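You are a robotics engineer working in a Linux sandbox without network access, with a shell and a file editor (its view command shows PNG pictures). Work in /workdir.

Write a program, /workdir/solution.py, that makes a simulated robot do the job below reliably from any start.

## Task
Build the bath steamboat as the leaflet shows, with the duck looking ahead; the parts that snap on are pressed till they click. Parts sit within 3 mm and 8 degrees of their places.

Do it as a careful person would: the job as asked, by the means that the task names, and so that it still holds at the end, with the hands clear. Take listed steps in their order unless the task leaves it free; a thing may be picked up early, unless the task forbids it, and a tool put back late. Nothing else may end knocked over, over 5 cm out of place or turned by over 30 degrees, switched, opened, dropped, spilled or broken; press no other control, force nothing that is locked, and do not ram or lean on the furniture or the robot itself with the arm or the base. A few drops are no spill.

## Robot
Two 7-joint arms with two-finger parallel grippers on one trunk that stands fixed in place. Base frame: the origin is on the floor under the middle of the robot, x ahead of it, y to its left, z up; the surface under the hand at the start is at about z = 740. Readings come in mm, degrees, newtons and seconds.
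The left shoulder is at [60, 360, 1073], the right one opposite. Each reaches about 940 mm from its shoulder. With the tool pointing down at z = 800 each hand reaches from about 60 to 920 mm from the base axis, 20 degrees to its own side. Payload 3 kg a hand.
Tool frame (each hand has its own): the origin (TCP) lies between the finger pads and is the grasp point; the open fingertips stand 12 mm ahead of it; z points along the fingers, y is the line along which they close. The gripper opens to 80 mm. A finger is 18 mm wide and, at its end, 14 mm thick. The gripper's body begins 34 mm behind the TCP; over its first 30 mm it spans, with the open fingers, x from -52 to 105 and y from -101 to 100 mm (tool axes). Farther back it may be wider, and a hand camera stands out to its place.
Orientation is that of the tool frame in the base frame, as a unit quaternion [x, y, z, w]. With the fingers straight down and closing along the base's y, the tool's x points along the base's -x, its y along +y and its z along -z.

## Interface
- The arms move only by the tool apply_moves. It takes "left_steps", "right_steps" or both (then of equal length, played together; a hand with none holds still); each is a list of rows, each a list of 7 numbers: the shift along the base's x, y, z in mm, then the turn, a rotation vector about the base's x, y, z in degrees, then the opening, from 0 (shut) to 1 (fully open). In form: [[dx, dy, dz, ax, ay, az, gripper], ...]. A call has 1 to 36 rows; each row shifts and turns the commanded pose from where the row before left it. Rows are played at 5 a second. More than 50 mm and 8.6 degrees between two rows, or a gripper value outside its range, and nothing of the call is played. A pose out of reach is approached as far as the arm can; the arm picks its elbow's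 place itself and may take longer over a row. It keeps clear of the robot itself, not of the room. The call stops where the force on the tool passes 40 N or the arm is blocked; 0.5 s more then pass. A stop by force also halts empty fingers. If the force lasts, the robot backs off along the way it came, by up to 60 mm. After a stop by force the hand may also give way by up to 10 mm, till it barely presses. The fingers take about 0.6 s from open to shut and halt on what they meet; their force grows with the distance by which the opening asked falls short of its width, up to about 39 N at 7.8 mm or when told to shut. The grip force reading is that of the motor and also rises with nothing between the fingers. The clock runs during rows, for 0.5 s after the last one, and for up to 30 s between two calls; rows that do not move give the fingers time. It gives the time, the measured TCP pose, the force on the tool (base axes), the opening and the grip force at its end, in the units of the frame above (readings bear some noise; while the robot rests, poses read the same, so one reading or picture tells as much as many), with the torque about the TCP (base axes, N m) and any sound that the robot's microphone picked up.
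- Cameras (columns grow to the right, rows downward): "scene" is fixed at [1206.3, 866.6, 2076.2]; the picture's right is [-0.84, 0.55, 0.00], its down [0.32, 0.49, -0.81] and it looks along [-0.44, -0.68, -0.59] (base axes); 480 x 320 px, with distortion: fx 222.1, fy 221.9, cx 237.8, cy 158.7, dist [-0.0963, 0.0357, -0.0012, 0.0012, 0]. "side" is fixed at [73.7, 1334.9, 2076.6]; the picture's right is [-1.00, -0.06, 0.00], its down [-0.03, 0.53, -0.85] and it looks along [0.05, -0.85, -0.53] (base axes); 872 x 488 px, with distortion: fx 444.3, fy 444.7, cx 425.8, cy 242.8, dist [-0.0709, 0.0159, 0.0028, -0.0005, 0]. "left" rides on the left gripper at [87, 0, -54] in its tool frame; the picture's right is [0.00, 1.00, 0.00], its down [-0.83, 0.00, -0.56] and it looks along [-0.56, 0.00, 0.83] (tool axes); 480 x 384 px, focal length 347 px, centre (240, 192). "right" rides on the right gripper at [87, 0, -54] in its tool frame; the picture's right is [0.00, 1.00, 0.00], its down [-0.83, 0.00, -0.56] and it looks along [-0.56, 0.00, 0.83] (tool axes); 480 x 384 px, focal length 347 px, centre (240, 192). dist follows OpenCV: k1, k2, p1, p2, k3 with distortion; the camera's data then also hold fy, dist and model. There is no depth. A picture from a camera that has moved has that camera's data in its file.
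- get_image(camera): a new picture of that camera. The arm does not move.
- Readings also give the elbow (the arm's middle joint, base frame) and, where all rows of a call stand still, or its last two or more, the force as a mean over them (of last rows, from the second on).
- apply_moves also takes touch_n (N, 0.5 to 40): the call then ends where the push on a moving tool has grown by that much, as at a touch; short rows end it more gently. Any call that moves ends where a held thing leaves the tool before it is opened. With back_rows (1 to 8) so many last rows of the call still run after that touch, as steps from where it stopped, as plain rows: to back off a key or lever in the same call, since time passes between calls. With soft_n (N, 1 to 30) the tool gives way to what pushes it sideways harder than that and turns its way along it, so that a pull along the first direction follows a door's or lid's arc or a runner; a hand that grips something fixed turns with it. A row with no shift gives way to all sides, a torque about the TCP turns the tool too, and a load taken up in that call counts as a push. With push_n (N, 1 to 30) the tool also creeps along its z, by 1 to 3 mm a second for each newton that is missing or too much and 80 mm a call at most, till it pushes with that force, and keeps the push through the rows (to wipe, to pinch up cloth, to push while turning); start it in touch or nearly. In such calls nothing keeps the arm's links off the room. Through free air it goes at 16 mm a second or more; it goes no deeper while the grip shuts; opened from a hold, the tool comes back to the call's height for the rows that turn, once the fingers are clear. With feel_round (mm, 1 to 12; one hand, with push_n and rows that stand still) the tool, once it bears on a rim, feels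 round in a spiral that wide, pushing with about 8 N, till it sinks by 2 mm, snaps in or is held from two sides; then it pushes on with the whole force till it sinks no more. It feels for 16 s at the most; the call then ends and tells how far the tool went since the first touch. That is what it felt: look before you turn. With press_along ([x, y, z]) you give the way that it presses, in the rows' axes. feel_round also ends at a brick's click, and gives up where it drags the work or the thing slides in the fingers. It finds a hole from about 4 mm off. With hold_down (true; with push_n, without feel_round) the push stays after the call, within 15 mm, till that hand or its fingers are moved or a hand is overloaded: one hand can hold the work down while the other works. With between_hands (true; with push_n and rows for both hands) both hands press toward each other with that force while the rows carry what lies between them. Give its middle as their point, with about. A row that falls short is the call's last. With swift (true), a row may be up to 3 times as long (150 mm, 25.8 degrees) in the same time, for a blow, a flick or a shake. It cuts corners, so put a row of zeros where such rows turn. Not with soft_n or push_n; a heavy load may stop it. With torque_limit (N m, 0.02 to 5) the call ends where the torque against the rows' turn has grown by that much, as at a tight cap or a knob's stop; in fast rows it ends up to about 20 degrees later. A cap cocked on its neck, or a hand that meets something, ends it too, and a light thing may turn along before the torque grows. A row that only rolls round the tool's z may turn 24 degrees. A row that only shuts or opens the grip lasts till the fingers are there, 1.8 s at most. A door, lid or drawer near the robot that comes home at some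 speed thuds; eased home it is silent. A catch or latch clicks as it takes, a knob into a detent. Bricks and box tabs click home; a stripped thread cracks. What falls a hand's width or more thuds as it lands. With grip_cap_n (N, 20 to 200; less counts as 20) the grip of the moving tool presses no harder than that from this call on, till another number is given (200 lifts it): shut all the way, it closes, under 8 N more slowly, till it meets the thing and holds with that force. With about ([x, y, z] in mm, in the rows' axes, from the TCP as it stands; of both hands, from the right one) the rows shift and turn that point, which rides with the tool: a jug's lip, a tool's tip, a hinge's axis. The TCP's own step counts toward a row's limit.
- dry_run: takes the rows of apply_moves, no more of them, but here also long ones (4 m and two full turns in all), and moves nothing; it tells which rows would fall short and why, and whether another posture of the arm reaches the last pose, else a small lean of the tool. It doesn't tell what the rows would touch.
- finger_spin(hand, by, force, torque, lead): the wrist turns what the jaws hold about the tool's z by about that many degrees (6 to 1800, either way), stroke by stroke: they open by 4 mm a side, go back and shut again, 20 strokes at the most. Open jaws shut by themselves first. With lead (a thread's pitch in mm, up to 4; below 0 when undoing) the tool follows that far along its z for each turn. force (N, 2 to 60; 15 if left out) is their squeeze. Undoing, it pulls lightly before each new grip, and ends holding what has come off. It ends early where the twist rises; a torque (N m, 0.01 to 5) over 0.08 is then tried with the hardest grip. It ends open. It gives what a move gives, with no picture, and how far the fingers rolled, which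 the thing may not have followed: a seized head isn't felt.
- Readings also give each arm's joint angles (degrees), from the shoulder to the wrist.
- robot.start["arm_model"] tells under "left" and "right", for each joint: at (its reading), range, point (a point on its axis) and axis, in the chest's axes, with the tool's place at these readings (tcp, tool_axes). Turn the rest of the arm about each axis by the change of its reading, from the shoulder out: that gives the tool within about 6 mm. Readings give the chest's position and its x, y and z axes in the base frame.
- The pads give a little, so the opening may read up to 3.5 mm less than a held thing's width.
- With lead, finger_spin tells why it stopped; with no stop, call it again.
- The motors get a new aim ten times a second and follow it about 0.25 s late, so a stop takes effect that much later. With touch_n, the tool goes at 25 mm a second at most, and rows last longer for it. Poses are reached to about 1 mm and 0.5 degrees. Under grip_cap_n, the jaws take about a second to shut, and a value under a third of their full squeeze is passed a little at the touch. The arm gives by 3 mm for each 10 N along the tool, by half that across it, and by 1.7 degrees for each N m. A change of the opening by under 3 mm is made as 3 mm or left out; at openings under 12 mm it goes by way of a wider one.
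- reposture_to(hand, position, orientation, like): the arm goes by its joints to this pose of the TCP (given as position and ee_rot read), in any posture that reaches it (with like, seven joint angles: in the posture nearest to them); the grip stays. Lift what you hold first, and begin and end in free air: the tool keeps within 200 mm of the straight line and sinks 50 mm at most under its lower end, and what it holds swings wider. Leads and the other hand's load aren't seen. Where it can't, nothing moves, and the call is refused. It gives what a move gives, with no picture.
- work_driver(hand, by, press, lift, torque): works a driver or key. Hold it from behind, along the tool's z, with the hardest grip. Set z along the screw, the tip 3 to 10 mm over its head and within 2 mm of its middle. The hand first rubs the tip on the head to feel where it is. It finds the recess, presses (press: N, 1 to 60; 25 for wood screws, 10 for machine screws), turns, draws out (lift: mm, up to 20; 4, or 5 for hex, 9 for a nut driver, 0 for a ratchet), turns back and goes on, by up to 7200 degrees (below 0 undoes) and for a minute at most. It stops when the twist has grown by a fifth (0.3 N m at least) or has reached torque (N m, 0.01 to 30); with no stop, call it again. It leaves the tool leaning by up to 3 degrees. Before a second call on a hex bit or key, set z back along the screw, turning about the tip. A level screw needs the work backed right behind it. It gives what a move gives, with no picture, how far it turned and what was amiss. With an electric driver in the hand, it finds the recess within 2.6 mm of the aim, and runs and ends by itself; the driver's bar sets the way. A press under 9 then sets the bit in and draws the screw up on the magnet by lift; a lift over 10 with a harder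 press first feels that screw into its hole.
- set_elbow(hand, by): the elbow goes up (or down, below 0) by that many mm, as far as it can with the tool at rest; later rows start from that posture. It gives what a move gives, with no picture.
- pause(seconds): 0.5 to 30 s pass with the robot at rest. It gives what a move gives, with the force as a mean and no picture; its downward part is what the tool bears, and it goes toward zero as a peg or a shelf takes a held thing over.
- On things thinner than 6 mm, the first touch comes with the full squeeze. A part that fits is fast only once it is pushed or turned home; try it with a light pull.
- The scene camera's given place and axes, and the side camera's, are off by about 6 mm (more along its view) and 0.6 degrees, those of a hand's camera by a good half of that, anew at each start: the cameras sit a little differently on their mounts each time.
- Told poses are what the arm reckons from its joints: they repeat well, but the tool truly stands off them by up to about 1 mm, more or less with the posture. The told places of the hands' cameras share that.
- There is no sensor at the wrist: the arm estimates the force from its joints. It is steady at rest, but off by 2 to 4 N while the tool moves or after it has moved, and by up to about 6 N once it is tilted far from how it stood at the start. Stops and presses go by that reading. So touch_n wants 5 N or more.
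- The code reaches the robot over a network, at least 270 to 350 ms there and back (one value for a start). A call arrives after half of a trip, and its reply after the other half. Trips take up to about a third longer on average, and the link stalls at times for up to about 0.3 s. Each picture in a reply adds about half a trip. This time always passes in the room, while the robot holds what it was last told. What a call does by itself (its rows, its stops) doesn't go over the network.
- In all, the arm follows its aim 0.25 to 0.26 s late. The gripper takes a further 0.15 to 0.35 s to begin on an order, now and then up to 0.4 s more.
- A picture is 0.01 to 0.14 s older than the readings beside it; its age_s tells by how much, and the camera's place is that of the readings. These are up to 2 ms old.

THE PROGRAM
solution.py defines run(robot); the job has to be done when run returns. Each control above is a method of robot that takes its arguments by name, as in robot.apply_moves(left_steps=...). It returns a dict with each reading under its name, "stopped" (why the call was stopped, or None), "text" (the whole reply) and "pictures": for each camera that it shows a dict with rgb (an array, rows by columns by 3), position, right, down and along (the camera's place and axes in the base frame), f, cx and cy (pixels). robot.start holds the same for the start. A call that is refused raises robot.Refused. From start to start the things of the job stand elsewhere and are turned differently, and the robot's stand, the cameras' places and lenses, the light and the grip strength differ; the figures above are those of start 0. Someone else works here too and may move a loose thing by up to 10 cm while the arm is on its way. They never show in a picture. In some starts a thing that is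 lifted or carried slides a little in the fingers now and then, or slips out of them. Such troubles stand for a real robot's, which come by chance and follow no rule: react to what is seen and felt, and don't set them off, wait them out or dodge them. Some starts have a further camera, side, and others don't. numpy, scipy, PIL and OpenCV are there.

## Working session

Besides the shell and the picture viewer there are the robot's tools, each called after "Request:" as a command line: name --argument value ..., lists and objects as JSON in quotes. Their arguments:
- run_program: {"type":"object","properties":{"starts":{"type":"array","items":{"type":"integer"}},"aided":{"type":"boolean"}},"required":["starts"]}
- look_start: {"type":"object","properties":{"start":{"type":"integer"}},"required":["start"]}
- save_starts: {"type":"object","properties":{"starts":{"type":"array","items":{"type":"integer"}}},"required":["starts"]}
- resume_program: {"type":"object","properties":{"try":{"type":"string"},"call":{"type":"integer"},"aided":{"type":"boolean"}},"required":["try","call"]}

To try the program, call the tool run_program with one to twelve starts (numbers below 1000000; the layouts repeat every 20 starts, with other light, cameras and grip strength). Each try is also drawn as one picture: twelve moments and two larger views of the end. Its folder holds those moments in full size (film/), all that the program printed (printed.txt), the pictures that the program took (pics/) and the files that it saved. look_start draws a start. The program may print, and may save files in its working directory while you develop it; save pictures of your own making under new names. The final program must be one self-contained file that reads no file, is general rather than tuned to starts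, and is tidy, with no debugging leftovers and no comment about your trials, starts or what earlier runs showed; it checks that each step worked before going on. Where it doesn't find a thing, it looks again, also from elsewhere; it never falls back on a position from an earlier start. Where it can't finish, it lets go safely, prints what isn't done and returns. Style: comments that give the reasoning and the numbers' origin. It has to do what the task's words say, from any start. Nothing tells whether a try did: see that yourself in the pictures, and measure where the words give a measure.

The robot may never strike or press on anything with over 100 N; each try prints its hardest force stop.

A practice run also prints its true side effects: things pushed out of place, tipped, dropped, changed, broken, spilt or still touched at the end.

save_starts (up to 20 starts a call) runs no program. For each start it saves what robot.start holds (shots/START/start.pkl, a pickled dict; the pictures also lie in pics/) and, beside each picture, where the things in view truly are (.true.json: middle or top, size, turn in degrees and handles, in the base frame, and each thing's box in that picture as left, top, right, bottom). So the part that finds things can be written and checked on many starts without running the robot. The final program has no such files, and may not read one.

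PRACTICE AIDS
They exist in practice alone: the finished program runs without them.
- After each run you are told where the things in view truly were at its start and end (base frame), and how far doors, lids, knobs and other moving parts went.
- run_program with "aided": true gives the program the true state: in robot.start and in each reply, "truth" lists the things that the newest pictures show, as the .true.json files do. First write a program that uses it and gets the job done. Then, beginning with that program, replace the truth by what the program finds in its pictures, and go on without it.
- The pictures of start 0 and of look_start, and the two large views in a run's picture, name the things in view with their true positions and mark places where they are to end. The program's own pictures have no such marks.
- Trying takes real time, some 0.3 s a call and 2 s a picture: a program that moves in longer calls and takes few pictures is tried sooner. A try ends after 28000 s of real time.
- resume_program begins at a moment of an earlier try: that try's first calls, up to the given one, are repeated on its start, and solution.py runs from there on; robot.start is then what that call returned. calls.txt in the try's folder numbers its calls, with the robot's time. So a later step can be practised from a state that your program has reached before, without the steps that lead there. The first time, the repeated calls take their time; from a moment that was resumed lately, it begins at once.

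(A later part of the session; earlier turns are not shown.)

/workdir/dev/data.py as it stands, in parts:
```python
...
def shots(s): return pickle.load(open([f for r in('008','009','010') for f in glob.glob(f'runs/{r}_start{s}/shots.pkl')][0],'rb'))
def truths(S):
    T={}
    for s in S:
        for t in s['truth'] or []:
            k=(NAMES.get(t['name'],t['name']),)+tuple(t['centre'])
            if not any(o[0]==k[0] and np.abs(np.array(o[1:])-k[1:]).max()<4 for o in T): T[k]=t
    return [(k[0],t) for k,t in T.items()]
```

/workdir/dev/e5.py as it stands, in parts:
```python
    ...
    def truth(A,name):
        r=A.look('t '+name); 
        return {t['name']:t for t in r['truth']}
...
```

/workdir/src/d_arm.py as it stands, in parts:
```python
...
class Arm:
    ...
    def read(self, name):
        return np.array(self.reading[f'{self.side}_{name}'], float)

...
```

```bash
cd /workdir && cat src/b_parts.py src/c_see.py src/d_arm.py
```

```text
# ======================================================================================
# The kit. All sizes were measured on the parts. Each part has x toward the bow, z up as
# it sits on the boat, and its origin in the middle of its underside (the wheel: of its axle).
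# ======================================================================================

TABLE = 740.0                 # the table top's height, as the task gives it
TRAY_FLOOR = 4.0              # above the table
BOTH = (1, -1)


def dot(radius, T):
    """A hole or a window: a dark spot on a face."""
    return 'black', apply(T, rod(radius, -0.3, 0.05, sides=16))


def bow(stern, shoulder):
    """The outline that hull and deck share."""
    half = [(stern, -40), (shoulder, -40), (shoulder + 39.8, -26)]
    return half + [(shoulder + 64.6, 0)] + [(x, -y) for x, y in half[::-1]]


def hull_solids():
    outline = bow(-76, 54.4)
    solids = [('red', np.vstack([prism(inset(outline, 4), [0]), prism(outline, [6])])),
              *walls('red', outline, 3.1, (6, 34)),
              ('red', box((-14.9, -11.8), (-37, 37), (6, 34))),           # bulkhead
              ('red', prism(oblong(-44, 22.7, 19.6), (6, 12.8))),         # the motor's pocket
              ('red', prism(oblong(29, 28, 13), (6, 10.2)))]              # the ballast's pocket
    for side in BOTH:
        fork = (30 * side, 37 * side)
        solids += [('red', plate([(-119, 18), (-76, 14), (-76, 27), (-119, 27)], fork)),
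                   ('red', plate([(-119, 27), (-109.6, 27), (-109.6, 35), (-113, 40), (-119, 40)], fork)),
                   ('red', plate([(-76, 27), (-102.4, 27), (-102.4, 35), (-99, 40), (-91.5, 40), (-76, 34)], fork)),
                   ('white', box((-71.2, 52.5), (39.7 * side, 40.3 * side), (21.3, 27.7)))]
    return solids


def deck_solids():
    outline = bow(-67, 2.3)
    return [('brown', prism(outline, (5.9, 10))), ('brown', prism(inset(outline, 3.3), (0, 5.9))),
            ('brown', prism(oblong(-28, 31.5, 19.6), (10, 20.9))),
            ('brown', rod(6.9, 10, 20, at=(35, 0))), ('brown', lathe((4, 20), (4, 30), (3, 31), at=(35, 0)))]


def cabin_solids():
    solids = [*walls('white', oblong(0, 35, 23), 3, (0, 26.8)), ('blue', prism(oblong(0, 35, 23), (26.8, 30))),
              ('blue', prism(oblong(18, 10.6, 13.6), (30, 37)))]
    for side in BOTH:
        solids += [('blue', lathe((4.9, 30), (4.9, 40), (3.9, 41), at=(-21, 12 * side)))]
        solids += [dot(4.8, shift(x, 23 * side, 15) @ turn(X, -90 * side)) for x in (-20, 0, 20)]
    return solids


def motor_solids():
    return [('green', prism(oblong(0, 19, 16), (0, 23.7))), ('steel', rod(5.8, 23.7, 36)),
            ('steel', lathe((2.9, 36), (2.9, 45), (2, 46)))]


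def wheel_solids():
    solids = [('steel', rod(3, -41, 41, sides=12)), ('orange paddles', rod(23, -20, 20))]
    for side in BOTH:
        solids += [('orange', rod(26, 20 * side, 23 * side, sides=32)),
                   ('orange', lathe((7, 23 * side), (7, 26.5 * side), (5, 29 * side)))]
    return solids


def ring_solids():
    around = np.arange(12) * np.pi / 6
    section = np.c_[13 + 5.3 * np.cos(around), np.zeros(12), 5 + 5.15 * np.sin(around)]
    return [('white' if k // 2 % 2 else 'orange', np.vstack([apply(turn(Z, 22.5 * j), section) for j in (k, k + 1)]))
            for k in range(16)]


def duck_solids():
    return [('yellow', rod(12, 0, 12)), ('yellow', egg((-1, 0, 15.4), (18, 13.6, 10.1), 8)),
            ('yellow', egg((7, 0, 29.8), 9.4, 7)), ('blue', rod(6.8, 36.2, 40.6, at=(6.2, 0), sides=14)),
            ('orange', egg((18, 0, 27.8), (5.7, 5.5, 2.1), 5)), dot(4.3, turn(X, 180))]


def winder_solids():
    wing = np.array([(0, 10.9), (7, 11.5), (16.3, 15.8), (17.1, 22.8), (14.7, 26.5), (11, 26.7), (0, 22.7)])
    return [('yellow', rod(6.9, 0, 10.9)), *[('yellow', plate(wing * [side, 1], (-2.5, 2.5))) for side in BOTH],
            dot(3.2, turn(X, 180))]


def house_solids():
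    solids = walls('yellow', oblong(0, 14, 17), 3, (0, 27.7))
    for side in BOTH:
        solids += [('black', box((-8.8, 8.8), (16.7 * side, 17.2 * side), (13.6, 23.4))),
                   ('black', box((13.7 * side, 14.2 * side), (-12, 12), (13.6, 23.4)))]
    return solids


def roof_solids():
    return [('red', prism(oblong(0, 16.9, 20.9), (6.2, 10))), ('red', prism(oblong(0, 10.6, 13.6), (0, 6.2))),
            ('red', rod(7.9, 10, 23.7)), dot(3.3, shift(z=23.7))]


def stack_solids():
    return [('red', rod(8.6, 0, 34)), ('black', rod(9, 34, 43.8)), dot(5.3, turn(X, 180))]


def mast_solids():
    return [('white', rod(3, 0, 16, sides=14)), ('white', rod(6.4, 16, 29.3)), ('white', rod(3, 29.3, 69.5, sides=14)),
            ('green', plate([(-2, 49.5), (-2, 68), (-26, 59.2)], (-1, 1)))]


def tray_solids(colour):
    outline = [(x * 135 - x * 9 * (1 - np.cos(a)), y * 130 - y * 9 * (1 - np.sin(a)))
               for x, y in ((1, 1), (-1, 1), (-1, -1), (1, -1)) for a in np.radians([0, 45, 90])[::x * y]]
    return [(colour, prism(outline, (0, TRAY_FLOOR))), *walls(colour, outline, 4, (TRAY_FLOOR, 12))]
# ======================================================================================
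# Pictures, and fitting shapes to their edges
# ======================================================================================

# The hand camera's nominal pose in the tool frame (columns: right, down, along).
CAMERA = pose((86.7, 0, -53.9), Rotation.from_matrix([[0, -0.827, -0.562], [1, 0, 0], [0, -0.562, 0.827]]).as_matrix())


class View:
    """One picture with the place of its camera."""

    def __init__(self, picture, arm=None, opening=80):
        self.rgb, self.arm, self.opening = picture['rgb'], arm, opening
        axes = np.array([picture['right'], picture['down'], picture['along']]).T
        self.told = pose(picture['position'], Rotation.from_matrix(axes).as_matrix())
        self.tool = self.told @ inv(CAMERA)
        self.camera = self.told @ (arm.mount if arm else np.eye(4))
        self.f, self.centre = picture['f'], np.array([picture['cx'], picture['cy']]) - 0.5
        self.size = np.array(self.rgb.shape[1::-1])
        # Colour counts for more than brightness, since shadows change the brightness alone.
        rgb = np.sqrt(self.rgb.astype('f') / 255 + 0.02)
        grey = rgb.mean(2, keepdims=True)
        self.tones = cv2.GaussianBlur(grey + 2.0 * (rgb - grey), (0, 0), 0.6)

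    def project(self, points):
        local = apply(inv(self.camera), points)
        return local[..., :2] / np.maximum(local[..., 2:], 1e-3) * self.f + self.centre

    def shows(self, pixels, border=3):
        return ((pixels > border) & (pixels < self.size - 1 - border)).all(-1)

    def on_level(self, pixels, z):
        """Where the rays through these pixels meet the height z."""
        rays = np.c_[(np.reshape(pixels, (-1, 2)) - self.centre) / self.f, np.ones(np.size(pixels) // 2)]
        rays = rays @ self.camera[:3, :3].T
        return self.camera[:3, 3] + rays * ((z - self.camera[2, 3]) / np.minimum(rays[:, 2], -1e-3))[:, None]


def sample(image, pixels):
    flat = pixels.reshape(len(pixels), -1, 2).astype('f')
    values = cv2.remap(image, flat, None, cv2.INTER_LINEAR, borderMode=cv2.BORDER_REPLICATE)
    return values.reshape(pixels.shape[:-1] + image.shape[2:])


class Edges:
    """The edges that a shape shows in a view, and the steps of colour found across them."""

    def __init__(self, view, shape, T, reach, screens=(), most=500):
        edge, eye = shape.edge, apply(inv(T), view.camera[:3, 3])
        to_eye = unit(eye - edge['point'])
        front1, front2 = (edge['n1'] * to_eye).sum(1), (edge['n2'] * to_eye).sum(1)
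        outline = (front1 > 0) != (front2 > 0)
        crease = edge['sharp'] & (np.minimum(front1, front2) > 0.15)
        index = np.flatnonzero((outline | crease) & view.shows(view.project(apply(T, edge['point']))))
        stride = max(1, len(index) // most)
        index = index[::stride]
        index = index[~shape.hides(eye, edge['point'][index])]
        for other, place in screens:
            to_other = inv(place) @ T
            index = index[~other.hides(apply(to_other, eye), apply(to_other, edge['point'][index]))]
        self.view, self.index, self.local, self.outline = view, index, edge['point'][index], outline[index]
        self.pixel = view.project(apply(T, self.local))
        along = view.project(apply(T, self.local + 0.1 * edge['along'][index])) - self.pixel
        self.length = np.linalg.norm(along, axis=1) * 10 * edge['length'][index] * stride       # px of edge
        along = unit(along)
        outward = view.project(apply(T, self.local + 0.1 * (edge['n1'] + edge['n2'])[index])) - self.pixel
        self.normal = along[:, ::-1] * [1, -1]
        self.normal *= np.where((self.normal * outward).sum(1) < 0, -1, 1)[:, None]
        self.offset, self.strength = np.zeros((2, len(index), 1))
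        if len(index):
            self._find_steps(along, int(np.ceil(reach)))

    def _find_steps(self, along, reach):
        """Keeps the three strongest steps on each normal, to a fraction of a pixel."""
        across = np.arange(-reach - 2, reach + 3)
        grid = (self.pixel[:, None, None] + across[:, None, None] * self.normal[:, None, None]
                + np.array([-1.5, 0, 1.5])[:, None] * along[:, None, None])
        profile = sample(self.view.tones, grid).mean(2)
        slope = np.linalg.norm(profile[:, 2:] - profile[:, :-2], axis=2)
        before, here, after = slope[:, :-2], slope[:, 1:-1], slope[:, 2:]
        peak = np.where((here >= before) & (here > after), here, 0)
        fine = across[2:-2] + 0.5 * (before - after) / np.minimum(before - 2 * here + after, -1e-6)
        best = np.argsort(-peak, axis=1)[:, :3]
        peak = np.take_along_axis(peak, best, 1)
        self.offset = np.where(peak > 0, np.take_along_axis(fine, best, 1), 0)
        # Grain makes steps of about 0.02, a real edge 0.1 and more.
        self.strength = peak ** 2 / (peak ** 2 + 0.07 ** 2) * np.sqrt(peak / (peak[:, :1] + 1e-6))

    def misses(self, T, spread):
        """For the pose T: how far each edge is from the step it likely belongs to (px), and how surely."""
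        moved = ((self.view.project(apply(T, self.local)) - self.pixel) * self.normal).sum(1)
        miss = self.offset - moved[:, None]
        odds = self.strength * np.exp(-0.5 * (miss / spread) ** 2)
        total = odds.sum(1) + 1e-9
        return (odds * miss).sum(1) / total, total / (total + 0.3)

    def slopes(self, T):
        """Pixels along the normals for each mm that the points move, and the points themselves."""
        world = apply(T, self.local)
        local = apply(inv(self.view.camera), world)
        depth = local[:, 2:]
        rate = np.c_[self.normal, -(self.normal * local[:, :2]).sum(1) / depth[:, 0]] * self.view.f / depth
        return rate @ self.view.camera[:3, :3].T, world


def step_slopes(rate, points, origin):
    """Pixels for each of the six parts of a step about origin (see nudge)."""
    return np.c_[rate, np.radians(np.cross(points - origin, rate))]
# ======================================================================================
# The arms: kinematics and moves
# ======================================================================================

DOWN = pose(axes=np.diag([-1.0, 1.0, -1.0]))       # fingers down, camera toward the robot
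WIDEST = 80.0                                      # the gripper's full opening


class Trouble(Exception):
    """A step has not worked out; whoever catches this looks again and tries anew."""


class Chain:
    """An arm's joints, from the model that the robot gives."""

    def __init__(self, model, chest):
        self.at = np.array(model['at'])
        self.low, self.high = np.array(model['range']).T
        self.axes, self.points = unit(model['axis']), apply(chest, model['point'])
        self.tool = chest @ pose(model['tcp'], Rotation.from_matrix(np.array(model['tool_axes']).T).as_matrix())
        self.cross = np.array([np.cross(np.eye(3), axis) for axis in self.axes])
        self.shoulder = self.points[0]

    def forward(self, joints):
        """For rows of joint angles: the tool's poses, and each joint's axis and a point on it."""
        angle = np.radians(joints - self.at)[..., None, None]
        turns = np.eye(3) + np.sin(angle) * self.cross + (1 - np.cos(angle)) * (self.cross @ self.cross)
        R, p = np.eye(3), np.zeros(3)
        axes, points = np.zeros((2, len(joints), 7, 3))
        for j in range(7):
            axes[:, j], points[:, j] = R @ self.axes[j], R @ self.points[j] + p
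            R = R @ turns[:, j]
            p = points[:, j] - R @ self.points[j]
        T = np.tile(np.eye(4), (len(joints), 1, 1))
        T[:, :3, :3], T[:, :3, 3] = R @ self.tool[:3, :3], R @ self.tool[:3, 3] + p
        return T, axes, points

    def solve(self, goals, rounds=25):
        """Joint angles with the elbow up for each of the goals, and the miss (mm) that is left.

        Damped least squares. The last joint turns freely here; room() tells if it is in range."""
        joints = np.tile([0.0, 30, 0, 100, 0, 50, 0], (len(goals), 1))
        joints[:, 0] = self.axes[0, 2] * heading((goals[:, :3, 3] - self.shoulder).T)
        T, axes, _ = self.forward(joints)
        joints[:, 6] = np.degrees(np.arctan2((np.cross(T[:, :3, 1], goals[:, :3, 1]) * axes[:, 6]).sum(1),
                                             (T[:, :3, 1] * goals[:, :3, 1]).sum(1)))
        lever = 200                                  # mm that a radian of the tool's turn counts for
        for _ in range(rounds):
            T, axes, points = self.forward(joints)
            twist = np.radians(rotvec(goals[:, :3, :3] @ T[:, :3, :3].transpose(0, 2, 1)))
            miss = np.c_[goals[:, :3, 3] - T[:, :3, 3], lever * twist]
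            size = np.linalg.norm(miss, axis=1)
            if size.max() < 0.1:
                break
            J = np.concatenate([np.cross(axes, T[:, None, :3, 3] - points), lever * axes], axis=2)
            damping = (20 + 0.1 * size ** 2)[:, None, None] * np.eye(6)
            step = np.degrees(J @ np.linalg.solve(J.transpose(0, 2, 1) @ J + damping, miss[..., None]))[..., 0]
            joints += step / np.maximum(1, abs(step).max(1, keepdims=True) / 25)
            joints[:, :6] = np.clip(joints[:, :6], self.low[:6], self.high[:6])
        middle = (self.low[6] + self.high[6]) / 2
        joints[:, 6] = (joints[:, 6] - middle + 180) % 360 - 180 + middle
        return joints, size

    def room(self, joints):
        """Degrees that the tightest joint has left to its limit."""
        return np.minimum(joints - self.low, self.high - joints).min(-1)


class Arm:
    """One arm with its gripper and camera."""

    def __init__(self, robot, side):
        self.robot, self.side, self.reading = robot, side, robot.start
        chest = pose(robot.start['chest position'], np.transpose(robot.start['chest axes']))
        self.chain = Chain(robot.start['arm_model'][side], chest)
        self.opening = float(self.read('grip_width'))
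        self.heard = []
        self.mount = np.eye(4)                       # the camera's true pose in its told frame
        # The tool's told place and the camera's disagree by about a millimetre. All that is
        # seen is in the camera's terms, so the tool's readings are brought into these.
        self.offsets = []

    def read(self, name):
        return np.array(self.reading[f'{self.side}_{name}'], float)

    @property
    def offset(self):
        return np.median(self.offsets[-5:], axis=0) if self.offsets else np.zeros(3)

    @property
    def tool(self):
        return pose(self.read('position') + self.offset, Rotation.from_quat(self.read('ee_rot')).as_matrix())

    def look(self):
        view = View(self.robot.get_image(camera=self.side)['pictures'][self.side], self, self.read('grip_width'))
        self.offsets.append(view.tool[:3, 3] - self.read('position'))
        return view

    def _note(self, reply):
        self.reading = reply
        self.heard += str(reply.get('heard', '')).replace(',', ' ').split()
        return reply['stopped']

    def play(self, way, rest=0, **options):
        """Goes through the poses, one a row, and stands for `rest` rows. Gives why it stopped, if so."""
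        way = [self.tool, *way]
        steps = [difference(b, a) for a, b in zip(way, way[1:])] + [np.zeros(6)] * rest
        rows = [[*map(float, step), self.opening / WIDEST] for step in steps]
        for first in range(0, len(rows), 36):
            stopped = self._note(self.robot.apply_moves(**{self.side + '_steps': rows[first:first + 36]}, **options))
            if stopped:
                return stopped
        return None

    def go(self, goal, step=30, **options):
        """In a straight line, by `step` mm a row."""
        return self.play(line(self.tool, goal, step), **options)

    def settle(self, goal, within=0.6):
        """Closes in on a goal nearby. The joints stick by about 0.5 mm, so this is tried thrice at most."""
        for _ in range(3):
            distance, angle = gap(self.tool, goal)
            if distance < within and angle < within:
                return
            stopped = self.go(goal, step=15, rest=1)
            if stopped:
                raise Trouble(stopped)
        if max(gap(self.tool, goal)) > 2.5:
            raise Trouble('the arm falls short of its goal')

    def set_opening(self, width):
        self.opening = float(np.clip(width, 0, WIDEST))
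        return self.play([], rest=1)

    def reposture(self, goal, joints):
        self._note(self.robot.reposture_to(hand=self.side, position=(goal[:3, 3] - self.offset).tolist(),
                                           orientation=Rotation.from_matrix(goal[:3, :3]).as_quat().tolist(),
                                           like=joints.tolist()))

    def way_to(self, goal, joints):
        """A straight way to the goal, on which the hand turns as it would if the joints went
        straight to theirs. The shortest turn could wind the wrist into its limit."""
        start, now = self.tool, self.read('joint angles')
        part = np.linspace(0, 1, 2 + int(max(gap(start, goal)[0] / 15, abs(joints - now).max() / 4)))
        way = self.chain.forward(now + part[:, None] * (joints - now))[0]
        early, late = difference(start, way[0]), difference(goal, way[-1])
        way = np.array([nudge(T, (1 - t) * early + t * late) for T, t in zip(way, part)])
        way[:, :3, 3] = start[:3, 3] + part[:, None] * (goal[:3, 3] - start[:3, 3])
        return way


def line(start, goal, step):
    """Poses from start (left out) to goal, `step` mm or 8 degrees apart at most (a row may turn 8.6)."""
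    distance, angle = gap(start, goal)
    count = int(max(distance / step, angle / 8)) + 1
    return [nudge(start, difference(goal, start) * (k + 1) / count) for k in range(count)]


def paced(way, step=40):
    """Thins out a close-set way (its start is left out) to rows of `step` mm or 8 degrees."""
    way = [way[0]] + [T for a, b in zip(way, way[1:]) for T in line(a, b, step / 8)]
    rows, last = [], way[0]
    for T, following in zip(way[1:], way[2:]):
        distance, angle = gap(last, following)
        if distance > step or angle > 8.3:
            rows.append(last := T)
    return rows + [way[-1]]
```

```bash
cd /workdir && cat dev/data.py dev/view.py dev/e6.py dev/crop.py
```

```text
import pickle,sys,glob,os,time
sys.path.insert(0,'dev')
from view import montage,save
import numpy as np
np.set_printoptions(precision=2,suppress=True,linewidth=200)
NAMES={'boat hull':'hull','ballast bar':'ballast','clockwork motor':'motor','paddle wheel':'wheel','flag mast':'mast','life ring':'ring','wing winder':'winder','boat deck':'deck','boat cabin':'cabin','smokestack':'stack','wheelhouse':'house','wheelhouse roof':'roof','duck captain':'duck','boat tray':'blue tray','boat fittings tray':'grey tray','steamboat leaflet':'leaflet'}
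def shots(s): return pickle.load(open([f for r in('008','009','010') for f in glob.glob(f'runs/{r}_start{s}/shots.pkl')][0],'rb'))
def truths(S):
    T={}
    for s in S:
        for t in s['truth'] or []:
            k=(NAMES.get(t['name'],t['name']),)+tuple(t['centre'])
            if not any(o[0]==k[0] and np.abs(np.array(o[1:])-k[1:]).max()<4 for o in T): T[k]=t
    return [(k[0],t) for k,t in T.items()]
import pickle,sys,numpy as np,cv2
def montage(ims,cols,scale=1,labels=None):
    ims=[cv2.resize(i,None,fx=scale,fy=scale,interpolation=cv2.INTER_CUBIC if scale>=1 else cv2.INTER_AREA) for i in ims]
    h=max(i.shape[0] for i in ims); w=max(i.shape[1] for i in ims)
    rows=(len(ims)+cols-1)//cols
    W=np.zeros((rows*h,cols*w,3),np.uint8)
    for k,i in enumerate(ims):
        y,x=k//cols*h,k%cols*w; W[y:y+i.shape[0],x:x+i.shape[1]]=i
        if labels: cv2.putText(W,str(labels[k]),(x+3,y+14),0,0.5,(0,0,0),3); cv2.putText(W,str(labels[k]),(x+3,y+14),0,0.5,(255,255,255),1)
    return W
def save(name,im): cv2.imwrite(name,im[...,::-1])
if __name__=='__main__':
    S=pickle.load(open(sys.argv[1]+'/shots.pkl','rb'))
    idx=eval(sys.argv[2]) if len(sys.argv)>2 and sys.argv[2]!='all' else range(len(S))
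    cols=int(sys.argv[3]) if len(sys.argv)>3 else 4
    sc=float(sys.argv[4]) if len(sys.argv)>4 else 1
    save('tmp/v.png',montage([S[i]['rgb'] for i in idx],cols,sc,[f"{i} {S[i]['tag']}" for i in idx]))
import pickle
np.set_printoptions(precision=1,suppress=True,linewidth=200)
def aim(t,yaw,pitch,d):
    R=turn(Z,yaw)@turn(Y,-pitch)@DOWN; return shift(*(np.array(t)-apply(R@CAMERA,[0,0,d])))@R
def run(robot):
    shots=[]; A={s:Arm(robot,s) for s in('left','right')}; log=open('log.txt','w'); truth={}
    def fly(a,T):
        q,e=a.chain.solve(T[None]); way=a.way_to(T,q[0]); way[1:-1,2,3]=np.maximum(way[1:-1,2,3],880)
        st=a.play(paced(list(way)),rest=1); print(a.side,T[:3,3],e,q[0].round(),a.read('joint angles').round(),np.array(gap(a.tool,T)),a.reading['time'],file=log)
        if st: print(st)
    def look(a,tag):
        r=robot.get_image(camera=a.side); shots.append(dict(r['pictures'][a.side],tag=tag,cam=a.side,T=a.tool,width=80,truth=r['truth']))
        for t in r['truth']: truth[t['name'],tuple(t['centre'])]=t
    def park(a): fly(a,shift(420,540*(1 if a.side=='left' else -1),1020)@DOWN)
    def best(a,c,d,tilts):
        C=np.array([aim(c,y,p,d) for y,p in tilts]); q,e=a.chain.solve(C); return C[np.argmin(e+np.maximum(0,20-a.chain.room(q))+np.arange(len(C))*.01)]
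    for a in A.values(): a.opening=80; park(a)
    for s,sg in(('left',1),('right',-1)):
        a=A[s]
        for x,y in((720,500),(720,290),(720,80)):
            fly(a,aim((x,sg*y,740),90*sg,-34,360)); look(a,'survey')
        things=list(truth.values()); h=[t for t in things if t['name']=='boat hull'][0]['centre']
        az=heading(np.array(h)-a.chain.shoulder)
        for yaw,p,d in((az+90*sg,0,260),(az,0,260),(az-80*sg,0,260)):
            fly(a,best(a,h,d,[(yaw,p),(yaw,p+15),(yaw,p-15),(az,p+15)])); look(a,'hull')
        for t in things:
            if t['name'] in(('wing winder','ballast bar') if sg>0 else ('flag mast','duck captain')):
                c=t['centre']; az=heading(np.array(c)-a.chain.shoulder)
                fly(a,best(a,c,165,[(az,0),(az,15),(az,30)])); look(a,t['name'])
                if t['name']!='ballast bar': fly(a,best(a,c,185,[(az+160,-30),(az+180,-34),(az-160,-30),(az+180,-50),(az,30)])); look(a,t['name'])
        park(a)
    pickle.dump(shots,open('shots.pkl','wb'))
import pickle,sys,numpy as np,cv2
sys.path.insert(0,'dev')
from view import montage,save
S=pickle.load(open(sys.argv[1]+'/shots.pkl','rb'))
ims=[];lab=[]
out=int(sys.argv[4]) if len(sys.argv)>4 else 480
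for i,u,v,r in eval(sys.argv[2]):
    k=out/(2*r); M=np.array([[k,0,-(u-r)*k],[0,k,-(v-r)*k]])
    im=cv2.warpAffine(S[i]['rgb'],M,(out,out),flags=cv2.INTER_CUBIC)
    im=(255*(im/255.)**0.75).astype(np.uint8)
    ims.append(im);lab.append(f'{i} {u-r},{v-r} x{k:.1f}')
save('tmp/v.png',montage(ims,int(sys.argv[3]),1,lab))
```

```bash
cd /workdir && cat > tmp/t.py <<'E'
exec(open('dev/data.py').read())
S=shots(0)
for i,s in enumerate(S): print(i,s['tag'],s['cam'],np.array(s['position']),len(s['truth']))
for n,t in truths(S): print(n,{k:v for k,v in t.items() if k!='name'})
E
python tmp/t.py; ls runs; python dev/view.py runs/009_start0 all 5 0.8
```

```text
0 survey left [ 719.   497.7 1100.5] 16
1 survey left [ 718.4  288.2 1100.5] 16
2 survey left [ 719.3   78.2 1100.9] 16
3 hull left [ 668.5 -140.7  976.1] 16
4 hull left [611.1  56.7 975.7] 16
5 hull left [786.4 125.2 975.7] 16
6 ballast bar left [616.3 368.7 889.3] 16
7 wing winder left [513.4 137.1 883.3] 16
8 wing winder left [612.8  93.9 931.2] 16
9 survey right [ 721.4 -498.7 1099. ] 14
10 survey right [ 720.8 -288.1 1098.7] 15
11 survey right [ 720.2  -78.6 1099. ] 14
12 hull right [674.2 116.9 974.9] 16
13 hull right [609.7 -78.7 974. ] 13
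14 hull right [ 782.5 -151.7  974.4] 13
15 flag mast right [ 729.3 -365.8  856.1] 15
16 flag mast right [ 868.8 -372.7  933.5] 16
17 duck captain right [ 587.4 -307.   892.2] 16
18 duck captain right [ 694.  -300.2  939.2] 14
hull {'centre': [740.0, -13.0, 760.0], 'size': [238.0, 80.0, 40.0], 'yaw': 79.0, 'tilt': 0, 'foot_top_z': [740.0, 780.0]}
ballast {'centre': [710.0, 370.0, 752.0], 'size': [50.0, 20.0, 16.0], 'yaw': -90.0, 'tilt': 0, 'foot_top_z': [744.0, 760.0]}
motor {'centre': [710.0, 285.0, 767.0], 'size': [38.0, 32.0, 46.0], 'yaw': -90.0, 'tilt': 0, 'foot_top_z': [744.0, 790.0]}
wheel {'centre': [780.0, 374.0, 770.0], 'size': [52.0, 52.0, 82.0], 'yaw': -90.0, 'tilt': 90, 'foot_top_z': [743.0, 797.0]}
mast {'centre': [854.0, -368.0, 750.0], 'size': [32.0, 13.0, 70.0], 'yaw': 14.0, 'tilt': 95, 'foot_top_z': [734.0, 766.0]}
ring {'centre': [740.0, -267.0, 749.0], 'size': [36.0, 36.0, 10.0], 'yaw': 9.0, 'tilt': 0, 'foot_top_z': [744.0, 754.0]}
winder {'centre': [598.0, 97.0, 746.0], 'size': [34.0, 14.0, 27.0], 'yaw': -55.0, 'tilt': 104, 'foot_top_z': [736.0, 756.0]}
deck {'centre': [637.0, 302.0, 759.0], 'size': [134.0, 80.0, 31.0], 'yaw': -90.0, 'tilt': 0, 'foot_top_z': [744.0, 775.0]}
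cabin {'centre': [790.0, 227.0, 764.0], 'size': [70.0, 46.0, 41.0], 'yaw': -76.0, 'tilt': 0, 'foot_top_z': [744.0, 785.0]}
stack {'centre': [846.0, -130.0, 749.0], 'size': [19.0, 19.0, 44.0], 'yaw': -148.0, 'tilt': 89, 'foot_top_z': [739.0, 759.0]}
stack {'centre': [838.0, -204.0, 753.0], 'size': [19.0, 19.0, 44.0], 'yaw': -6.0, 'tilt': 89, 'foot_top_z': [742.0, 764.0]}
house {'centre': [554.0, -249.0, 754.0], 'size': [28.0, 34.0, 28.0], 'yaw': 16.0, 'tilt': 0, 'foot_top_z': [740.0, 768.0]}
roof {'centre': [752.0, -348.0, 756.0], 'size': [34.0, 42.0, 24.0], 'yaw': 127.0, 'tilt': 0, 'foot_top_z': [744.0, 768.0]}
duck {'centre': [679.0, -297.0, 756.0], 'size': [42.0, 27.0, 41.0], 'yaw': -46.0, 'tilt': 99, 'foot_top_z': [735.0, 776.0]}
grey tray {'centre': [715.0, 305.0, 746.0], 'size': [260.0, 270.0, 12.0], 'yaw': -90.0, 'tilt': 0, 'foot_top_z': [740.0, 752.0]}
faucet body {'centre': [775.0, 425.0, 628.0], 'size': [250.0, 110.0, 86.0], 'yaw': -90.0, 'tilt': 0, 'foot_top_z': [585.0, 671.0]}
leaflet {'centre': [995.0, -13.0, 873.0], 'size': [420.0, 193.0, 265.0], 'yaw': -91.0, 'tilt': 0, 'foot_top_z': [740.0, 1005.0]}
blue tray {'centre': [715.0, -285.0, 749.0], 'size': [260.0, 270.0, 19.0], 'yaw': -90.0, 'tilt': 0, 'foot_top_z': [740.0, 758.0]}
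yellow t-shirt {'centre': [1083.0, -481.0, 772.0], 'corners': [[1191.0, -509.0, 742.0], [1015.0, -394.0, 754.0], [981.0, -434.0, 742.0], [1135.0, -590.0, 753.0]], 'top_z': 848.0, 'own_corners': [[1006.0, -486.0, 742.0], [1076.0, -478.0, 741.0], [1135.0, -575.0, 741.0], [1029.0, -411.0, 741.0]], 'lies_open': 0.2, 'neck': [1174.0, -507.0, 742.0]}
002_start1
003_start0
004_start0
005_start0
006_start0
007_start0
008_start4
009_start0
009_start1
009_start10
009_start2
009_start3
009_start5
009_start6
009_start7
009_start8
009_start9
010_start11
010_start12
010_start13
010_start14
010_start15
010_start16
010_start17
010_start18
010_start19
```

View /workdir/tmp/v.png

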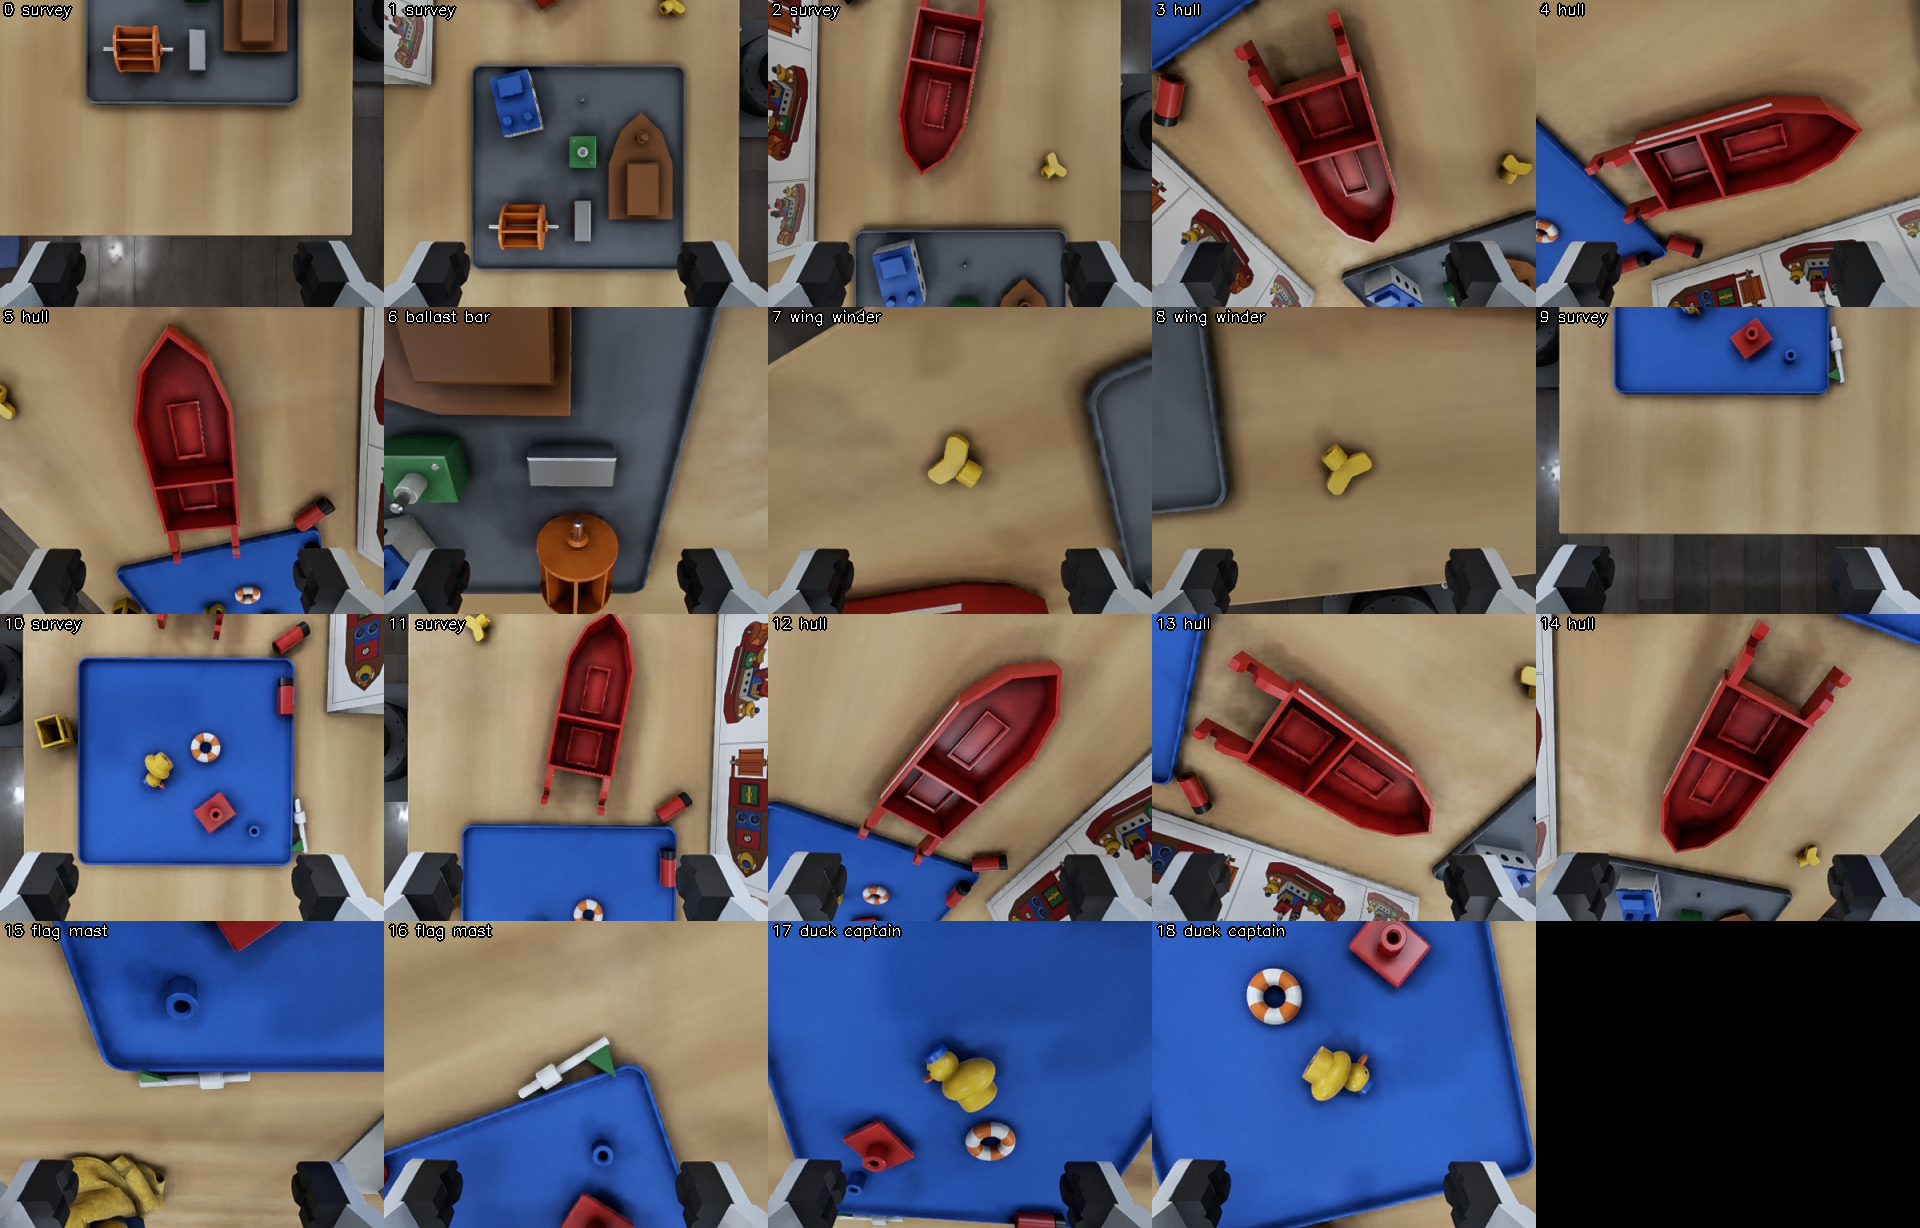

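```bash
cd /workdir && cat > tmp/t.py <<'E'
exec(open('dev/data.py').read())
import collections,pickle
allT={}
for s in range(20):
    allT[s]=truths(shots(s))
pickle.dump(allT,open('tmp/truth.pkl','wb'))
for n in ['hull','motor','ballast','wheel','deck','cabin','winder','ring','duck','stack','house','roof','mast']:
    print(n,' | '.join(f"{s}:{t['centre'][0]:.0f},{t['centre'][1]:.0f},{t['centre'][2]-740:.0f} {t['yaw']:.0f}/{t['tilt']}" for s in range(20) for k,t in allT[s] if k==n))
print(collections.Counter(k for s in allT for k,t in allT[s]))
E
python tmp/t.py
```

```text
hull 0:740,-13,20 79/0 | 1:689,-70,20 -4/0 | 2:711,51,20 10/0 | 3:769,-2,20 -98/0 | 4:759,-64,20 33/0 | 5:703,-91,20 -72/0 | 6:696,-4,20 -125/0 | 7:704,136,20 29/0 | 8:718,-60,20 -27/0 | 9:712,-83,20 -158/0 | 10:748,-30,20 156/0 | 11:714,-119,20 -171/0 | 12:734,28,20 32/0 | 13:736,6,20 155/0 | 14:686,-35,20 150/0 | 15:685,55,20 112/0 | 16:706,-70,20 -178/0 | 17:734,-40,20 -8/0 | 18:687,17,20 -60/0 | 19:691,-86,20 135/0
motor 0:710,285,27 -90/0 | 1:754,265,27 -35/0 | 2:710,285,27 -90/0 | 3:710,285,27 -90/0 | 4:760,185,27 -90/0 | 5:703,182,27 -90/0 | 6:710,285,27 -90/0 | 7:708,380,27 -93/0 | 8:710,235,27 -90/0 | 9:711,190,27 -88/0 | 10:760,285,27 -90/0 | 11:710,235,27 -90/0 | 12:714,335,27 -90/0 | 13:712,280,27 -87/0 | 14:710,235,27 -90/0 | 15:711,324,27 -6/0 | 16:710,185,27 -90/0 | 17:728,238,27 -125/0 | 18:710,285,27 -90/0 | 19:709,191,27 -95/0
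ballast 0:710,370,12 -90/0 | 1:706,377,12 -92/0 | 2:549,334,8 22/0 | 3:698,405,12 -144/0 | 4:760,270,12 -90/0 | 5:704,267,12 -90/0 | 6:551,363,8 14/0 | 7:551,402,8 20/0 | 8:639,351,12 174/0 | 9:709,275,12 -88/0 | 10:760,370,12 -90/0 | 11:710,320,12 -90/0 | 12:714,420,12 -90/0 | 13:868,328,8 -101/0 | 14:542,249,8 -138/0 | 15:679,462,12 158/0 | 16:564,272,8 79/0 | 17:710,320,12 -90/0 | 18:710,370,12 -90/0 | 19:717,275,12 -95/0
wheel 0:780,374,30 -90/90 | 1:776,380,30 -92/90 | 2:780,374,30 -90/90 | 3:780,374,30 -90/90 | 4:830,274,30 -90/90 | 5:774,271,30 -90/90 | 6:780,374,30 -90/90 | 7:782,466,30 -93/90 | 8:780,324,30 -90/90 | 9:778,281,30 -88/90 | 10:830,374,30 -90/90 | 11:780,324,30 -90/90 | 12:784,424,30 -90/90 | 13:778,372,30 -87/90 | 14:780,324,30 -90/90 | 15:780,425,30 -90/90 | 16:780,274,30 -90/90 | 17:780,324,30 -90/90 | 18:780,374,30 -90/90 | 19:787,273,30 -95/90
deck 0:637,302,19 -90/0 | 1:626,331,19 -103/0 | 2:637,302,19 -90/0 | 3:637,302,19 -90/0 | 4:687,202,19 -90/0 | 5:630,200,19 -90/0 | 6:637,302,19 -90/0 | 7:636,400,19 -93/0 | 8:637,252,19 -90/0 | 9:638,204,19 -88/0 | 10:687,302,19 -90/0 | 11:637,252,19 -90/0 | 12:641,352,19 -90/0 | 13:639,293,19 -87/0 | 14:637,252,19 -90/0 | 15:637,352,19 -90/0 | 16:637,202,19 -90/0 | 17:637,252,19 -90/0 | 18:637,302,19 -90/0 | 19:638,214,19 -95/0
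cabin 0:790,227,24 -76/0 | 1:877,312,20 94/0 | 2:776,262,24 2/0 | 3:806,224,24 -21/0 | 4:850,128,24 -156/0 | 5:894,199,20 -103/0 | 6:787,292,24 144/0 | 7:783,356,24 -178/0 | 8:794,247,24 -23/0 | 9:784,185,24 106/0 | 10:840,250,24 -90/0 | 11:805,244,24 143/0 | 12:792,268,24 -106/0 | 13:789,278,24 9/0 | 14:790,200,24 -90/0 | 15:790,300,24 -90/0 | 16:903,200,20 115/0 | 17:805,184,24 -114/0 | 18:790,250,24 -90/0 | 19:786,149,24 -95/0
winder 0:598,97,6 -55/104 | 1:606,157,6 81/104 | 2:679,204,10 75/104 | 3:720,236,10 -167/104 | 4:760,120,18 -90/0 | 5:703,117,18 -90/0 | 6:594,155,6 20/104 | 7:750,286,10 1/104 | 8:725,161,10 116/104 | 9:713,125,18 -88/0 | 10:667,151,6 -132/104 | 11:710,170,18 -90/0 | 12:714,270,18 -90/0 | 13:716,215,18 -87/0 | 14:613,149,10 42/104 | 15:546,261,6 -112/104 | 16:777,150,10 -45/104 | 17:740,181,10 -103/104 | 18:604,211,10 162/104 | 19:599,113,10 -110/104
ring 0:740,-267,9 9/0 | 1:606,-254,9 -139/0 | 2:679,-244,9 -131/0 | 3:783,-450,5 -62/0 | 4:678,-369,9 -73/0 | 5:604,-362,9 131/0 | 6:665,-273,9 -5/0 | 7:609,-124,9 -161/0 | 8:601,-310,9 158/0 | 9:657,-328,9 13/0 | 10:612,-279,5 -99/0 | 11:635,-265,9 -90/0 | 12:642,-198,9 -136/0 | 13:557,-213,5 -135/0 | 14:669,-285,9 -138/0 | 15:631,-182,9 -9/0 | 16:635,-315,9 -90/0 | 17:655,-302,9 -162/0 | 18:666,-213,9 175/0 | 19:676,-323,9 -159/0
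duck 0:679,-297,16 -46/99 | 1:728,-440,12 -173/107 | 2:634,-440,12 -103/107 | 3:700,-369,16 104/99 | 4:777,-545,12 -125/107 | 5:711,-474,16 28/99 | 6:656,-447,12 -89/107 | 7:709,-274,16 96/99 | 8:753,-430,16 -19/99 | 9:752,-392,16 103/99 | 10:741,-390,16 65/99 | 11:611,-447,17 38/85 | 12:640,-384,13 -141/87 | 13:633,-303,16 70/99 | 14:606,-387,16 113/99 | 15:563,-283,15 74/82 | 16:747,-559,12 -14/107 | 17:603,-448,17 -111/86 | 18:603,-307,16 -146/99 | 19:625,-503,18 -29/89
stack 0:846,-130,9 -148/89 | 0:838,-204,13 -6/89 | 1:830,-210,13 103/89 | 1:865,-288,9 90/89 | 2:913,-254,9 7/89 | 2:822,-132,9 153/89 | 3:829,-210,13 179/89 | 3:837,-282,13 2/89 | 4:842,-379,13 -25/89 | 4:941,-376,9 23/89 | 5:859,-294,9 -93/89 | 5:866,-356,9 -116/89 | 6:862,-134,9 -69/89 | 6:899,-237,9 14/89 | 7:786,-182,13 42/89 | 7:829,-201,13 167/89 | 8:816,-220,13 -92/89 | 8:843,-183,9 -14/89 | 9:823,-306,13 -130/89 | 9:873,-278,9 77/89 | 10:934,-284,9 -51/89 | 10:880,-259,13 163/89 | 11:788,-228,13 -93/89 | 11:904,-280,9 112/89 | 12:818,-150,13 1/89 | 12:815,-224,13 167/89 | 13:822,-171,13 83/89 | 13:880,-228,9 172/89 | 14:866,-313,9 84/89 | 14:825,-244,13 -12/89 | 15:908,-245,9 -81/89 | 15:822,-77,9 51/89 | 16:822,-287,13 153/89 | 16:873,-352,9 89/89 | 17:825,-241,13 24/89 | 17:854,-174,9 83/89 | 18:827,-231,13 -180/89 | 18:786,-296,13 105/89 | 19:879,-384,9 117/89 | 19:803,-293,13 17/89
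house 0:554,-249,14 16/0 | 1:747,-254,18 65/0 | 2:769,-439,14 107/0 | 3:773,-215,18 34/0 | 4:765,-315,18 -90/0 | 5:710,-314,18 -94/0 | 6:611,-274,18 95/0 | 7:702,-127,18 -52/0 | 8:721,-302,18 6/0 | 9:740,-338,18 -2/0 | 10:777,-257,18 57/0 | 11:731,-268,18 67/0 | 12:703,-167,18 -91/0 | 13:788,-306,18 56/0 | 13:697,-347,18 57/0 | 14:773,-425,18 -152/0 | 15:722,-217,18 7/0 | 16:750,-349,18 74/0 | 17:720,-298,18 39/0 | 18:727,-236,18 -84/0 | 19:749,-332,18 -156/0
roof 0:752,-348,16 127/0 | 1:759,-365,16 169/0 | 2:716,-362,16 -67/0 | 3:562,-298,14 24/10 | 4:667,-488,16 39/1 | 5:662,-401,16 -50/0 | 6:690,-368,16 106/0 | 7:596,-199,16 -176/2 | 8:669,-439,16 136/2 | 9:685,-419,16 172/0 | 10:669,-386,16 -112/0 | 11:756,-500,12 137/0 | 12:668,-271,16 43/0 | 13:648,-396,16 -77/2 | 14:742,-343,16 -137/0 | 15:717,-279,16 -98/0 | 16:601,-492,17 73/3 | 17:762,-416,16 167/0 | 18:698,-424,14 -176/10 | 19:671,-595,12 -20/0
mast 0:854,-368,10 14/95 | 1:855,-391,11 12/95 | 2:826,-353,9 -155/95 | 3:863,-330,6 -87/77 | 4:910,-483,7 -113/75 | 5:923,-481,5 -34/95 | 6:824,-340,9 2/95 | 7:918,-186,5 27/95 | 8:849,-356,7 164/84 | 9:815,-475,9 -12/95 | 10:859,-329,9 83/95 | 11:869,-371,5 -144/80 | 12:912,-309,5 177/95 | 13:855,-318,9 16/95 | 14:833,-432,13 170/96 | 15:812,-295,9 42/95 | 16:832,-426,9 -164/95 | 17:861,-406,11 -10/95 | 18:865,-341,5 -150/79 | 19:836,-481,10 -167/96
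Counter({'stack': 40, 'house': 21, 'hull': 20, 'ballast': 20, 'motor': 20, 'wheel': 20, 'mast': 20, 'ring': 20, 'winder': 20, 'deck': 20, 'cabin': 20, 'roof': 20, 'duck': 20, 'grey tray': 20, 'leaflet': 20, 'blue tray': 20, 'yellow t-shirt': 20, 'faucet body': 15, 'white dish': 2, 'dispenser frame': 2, 'dryer ball': 1})
```

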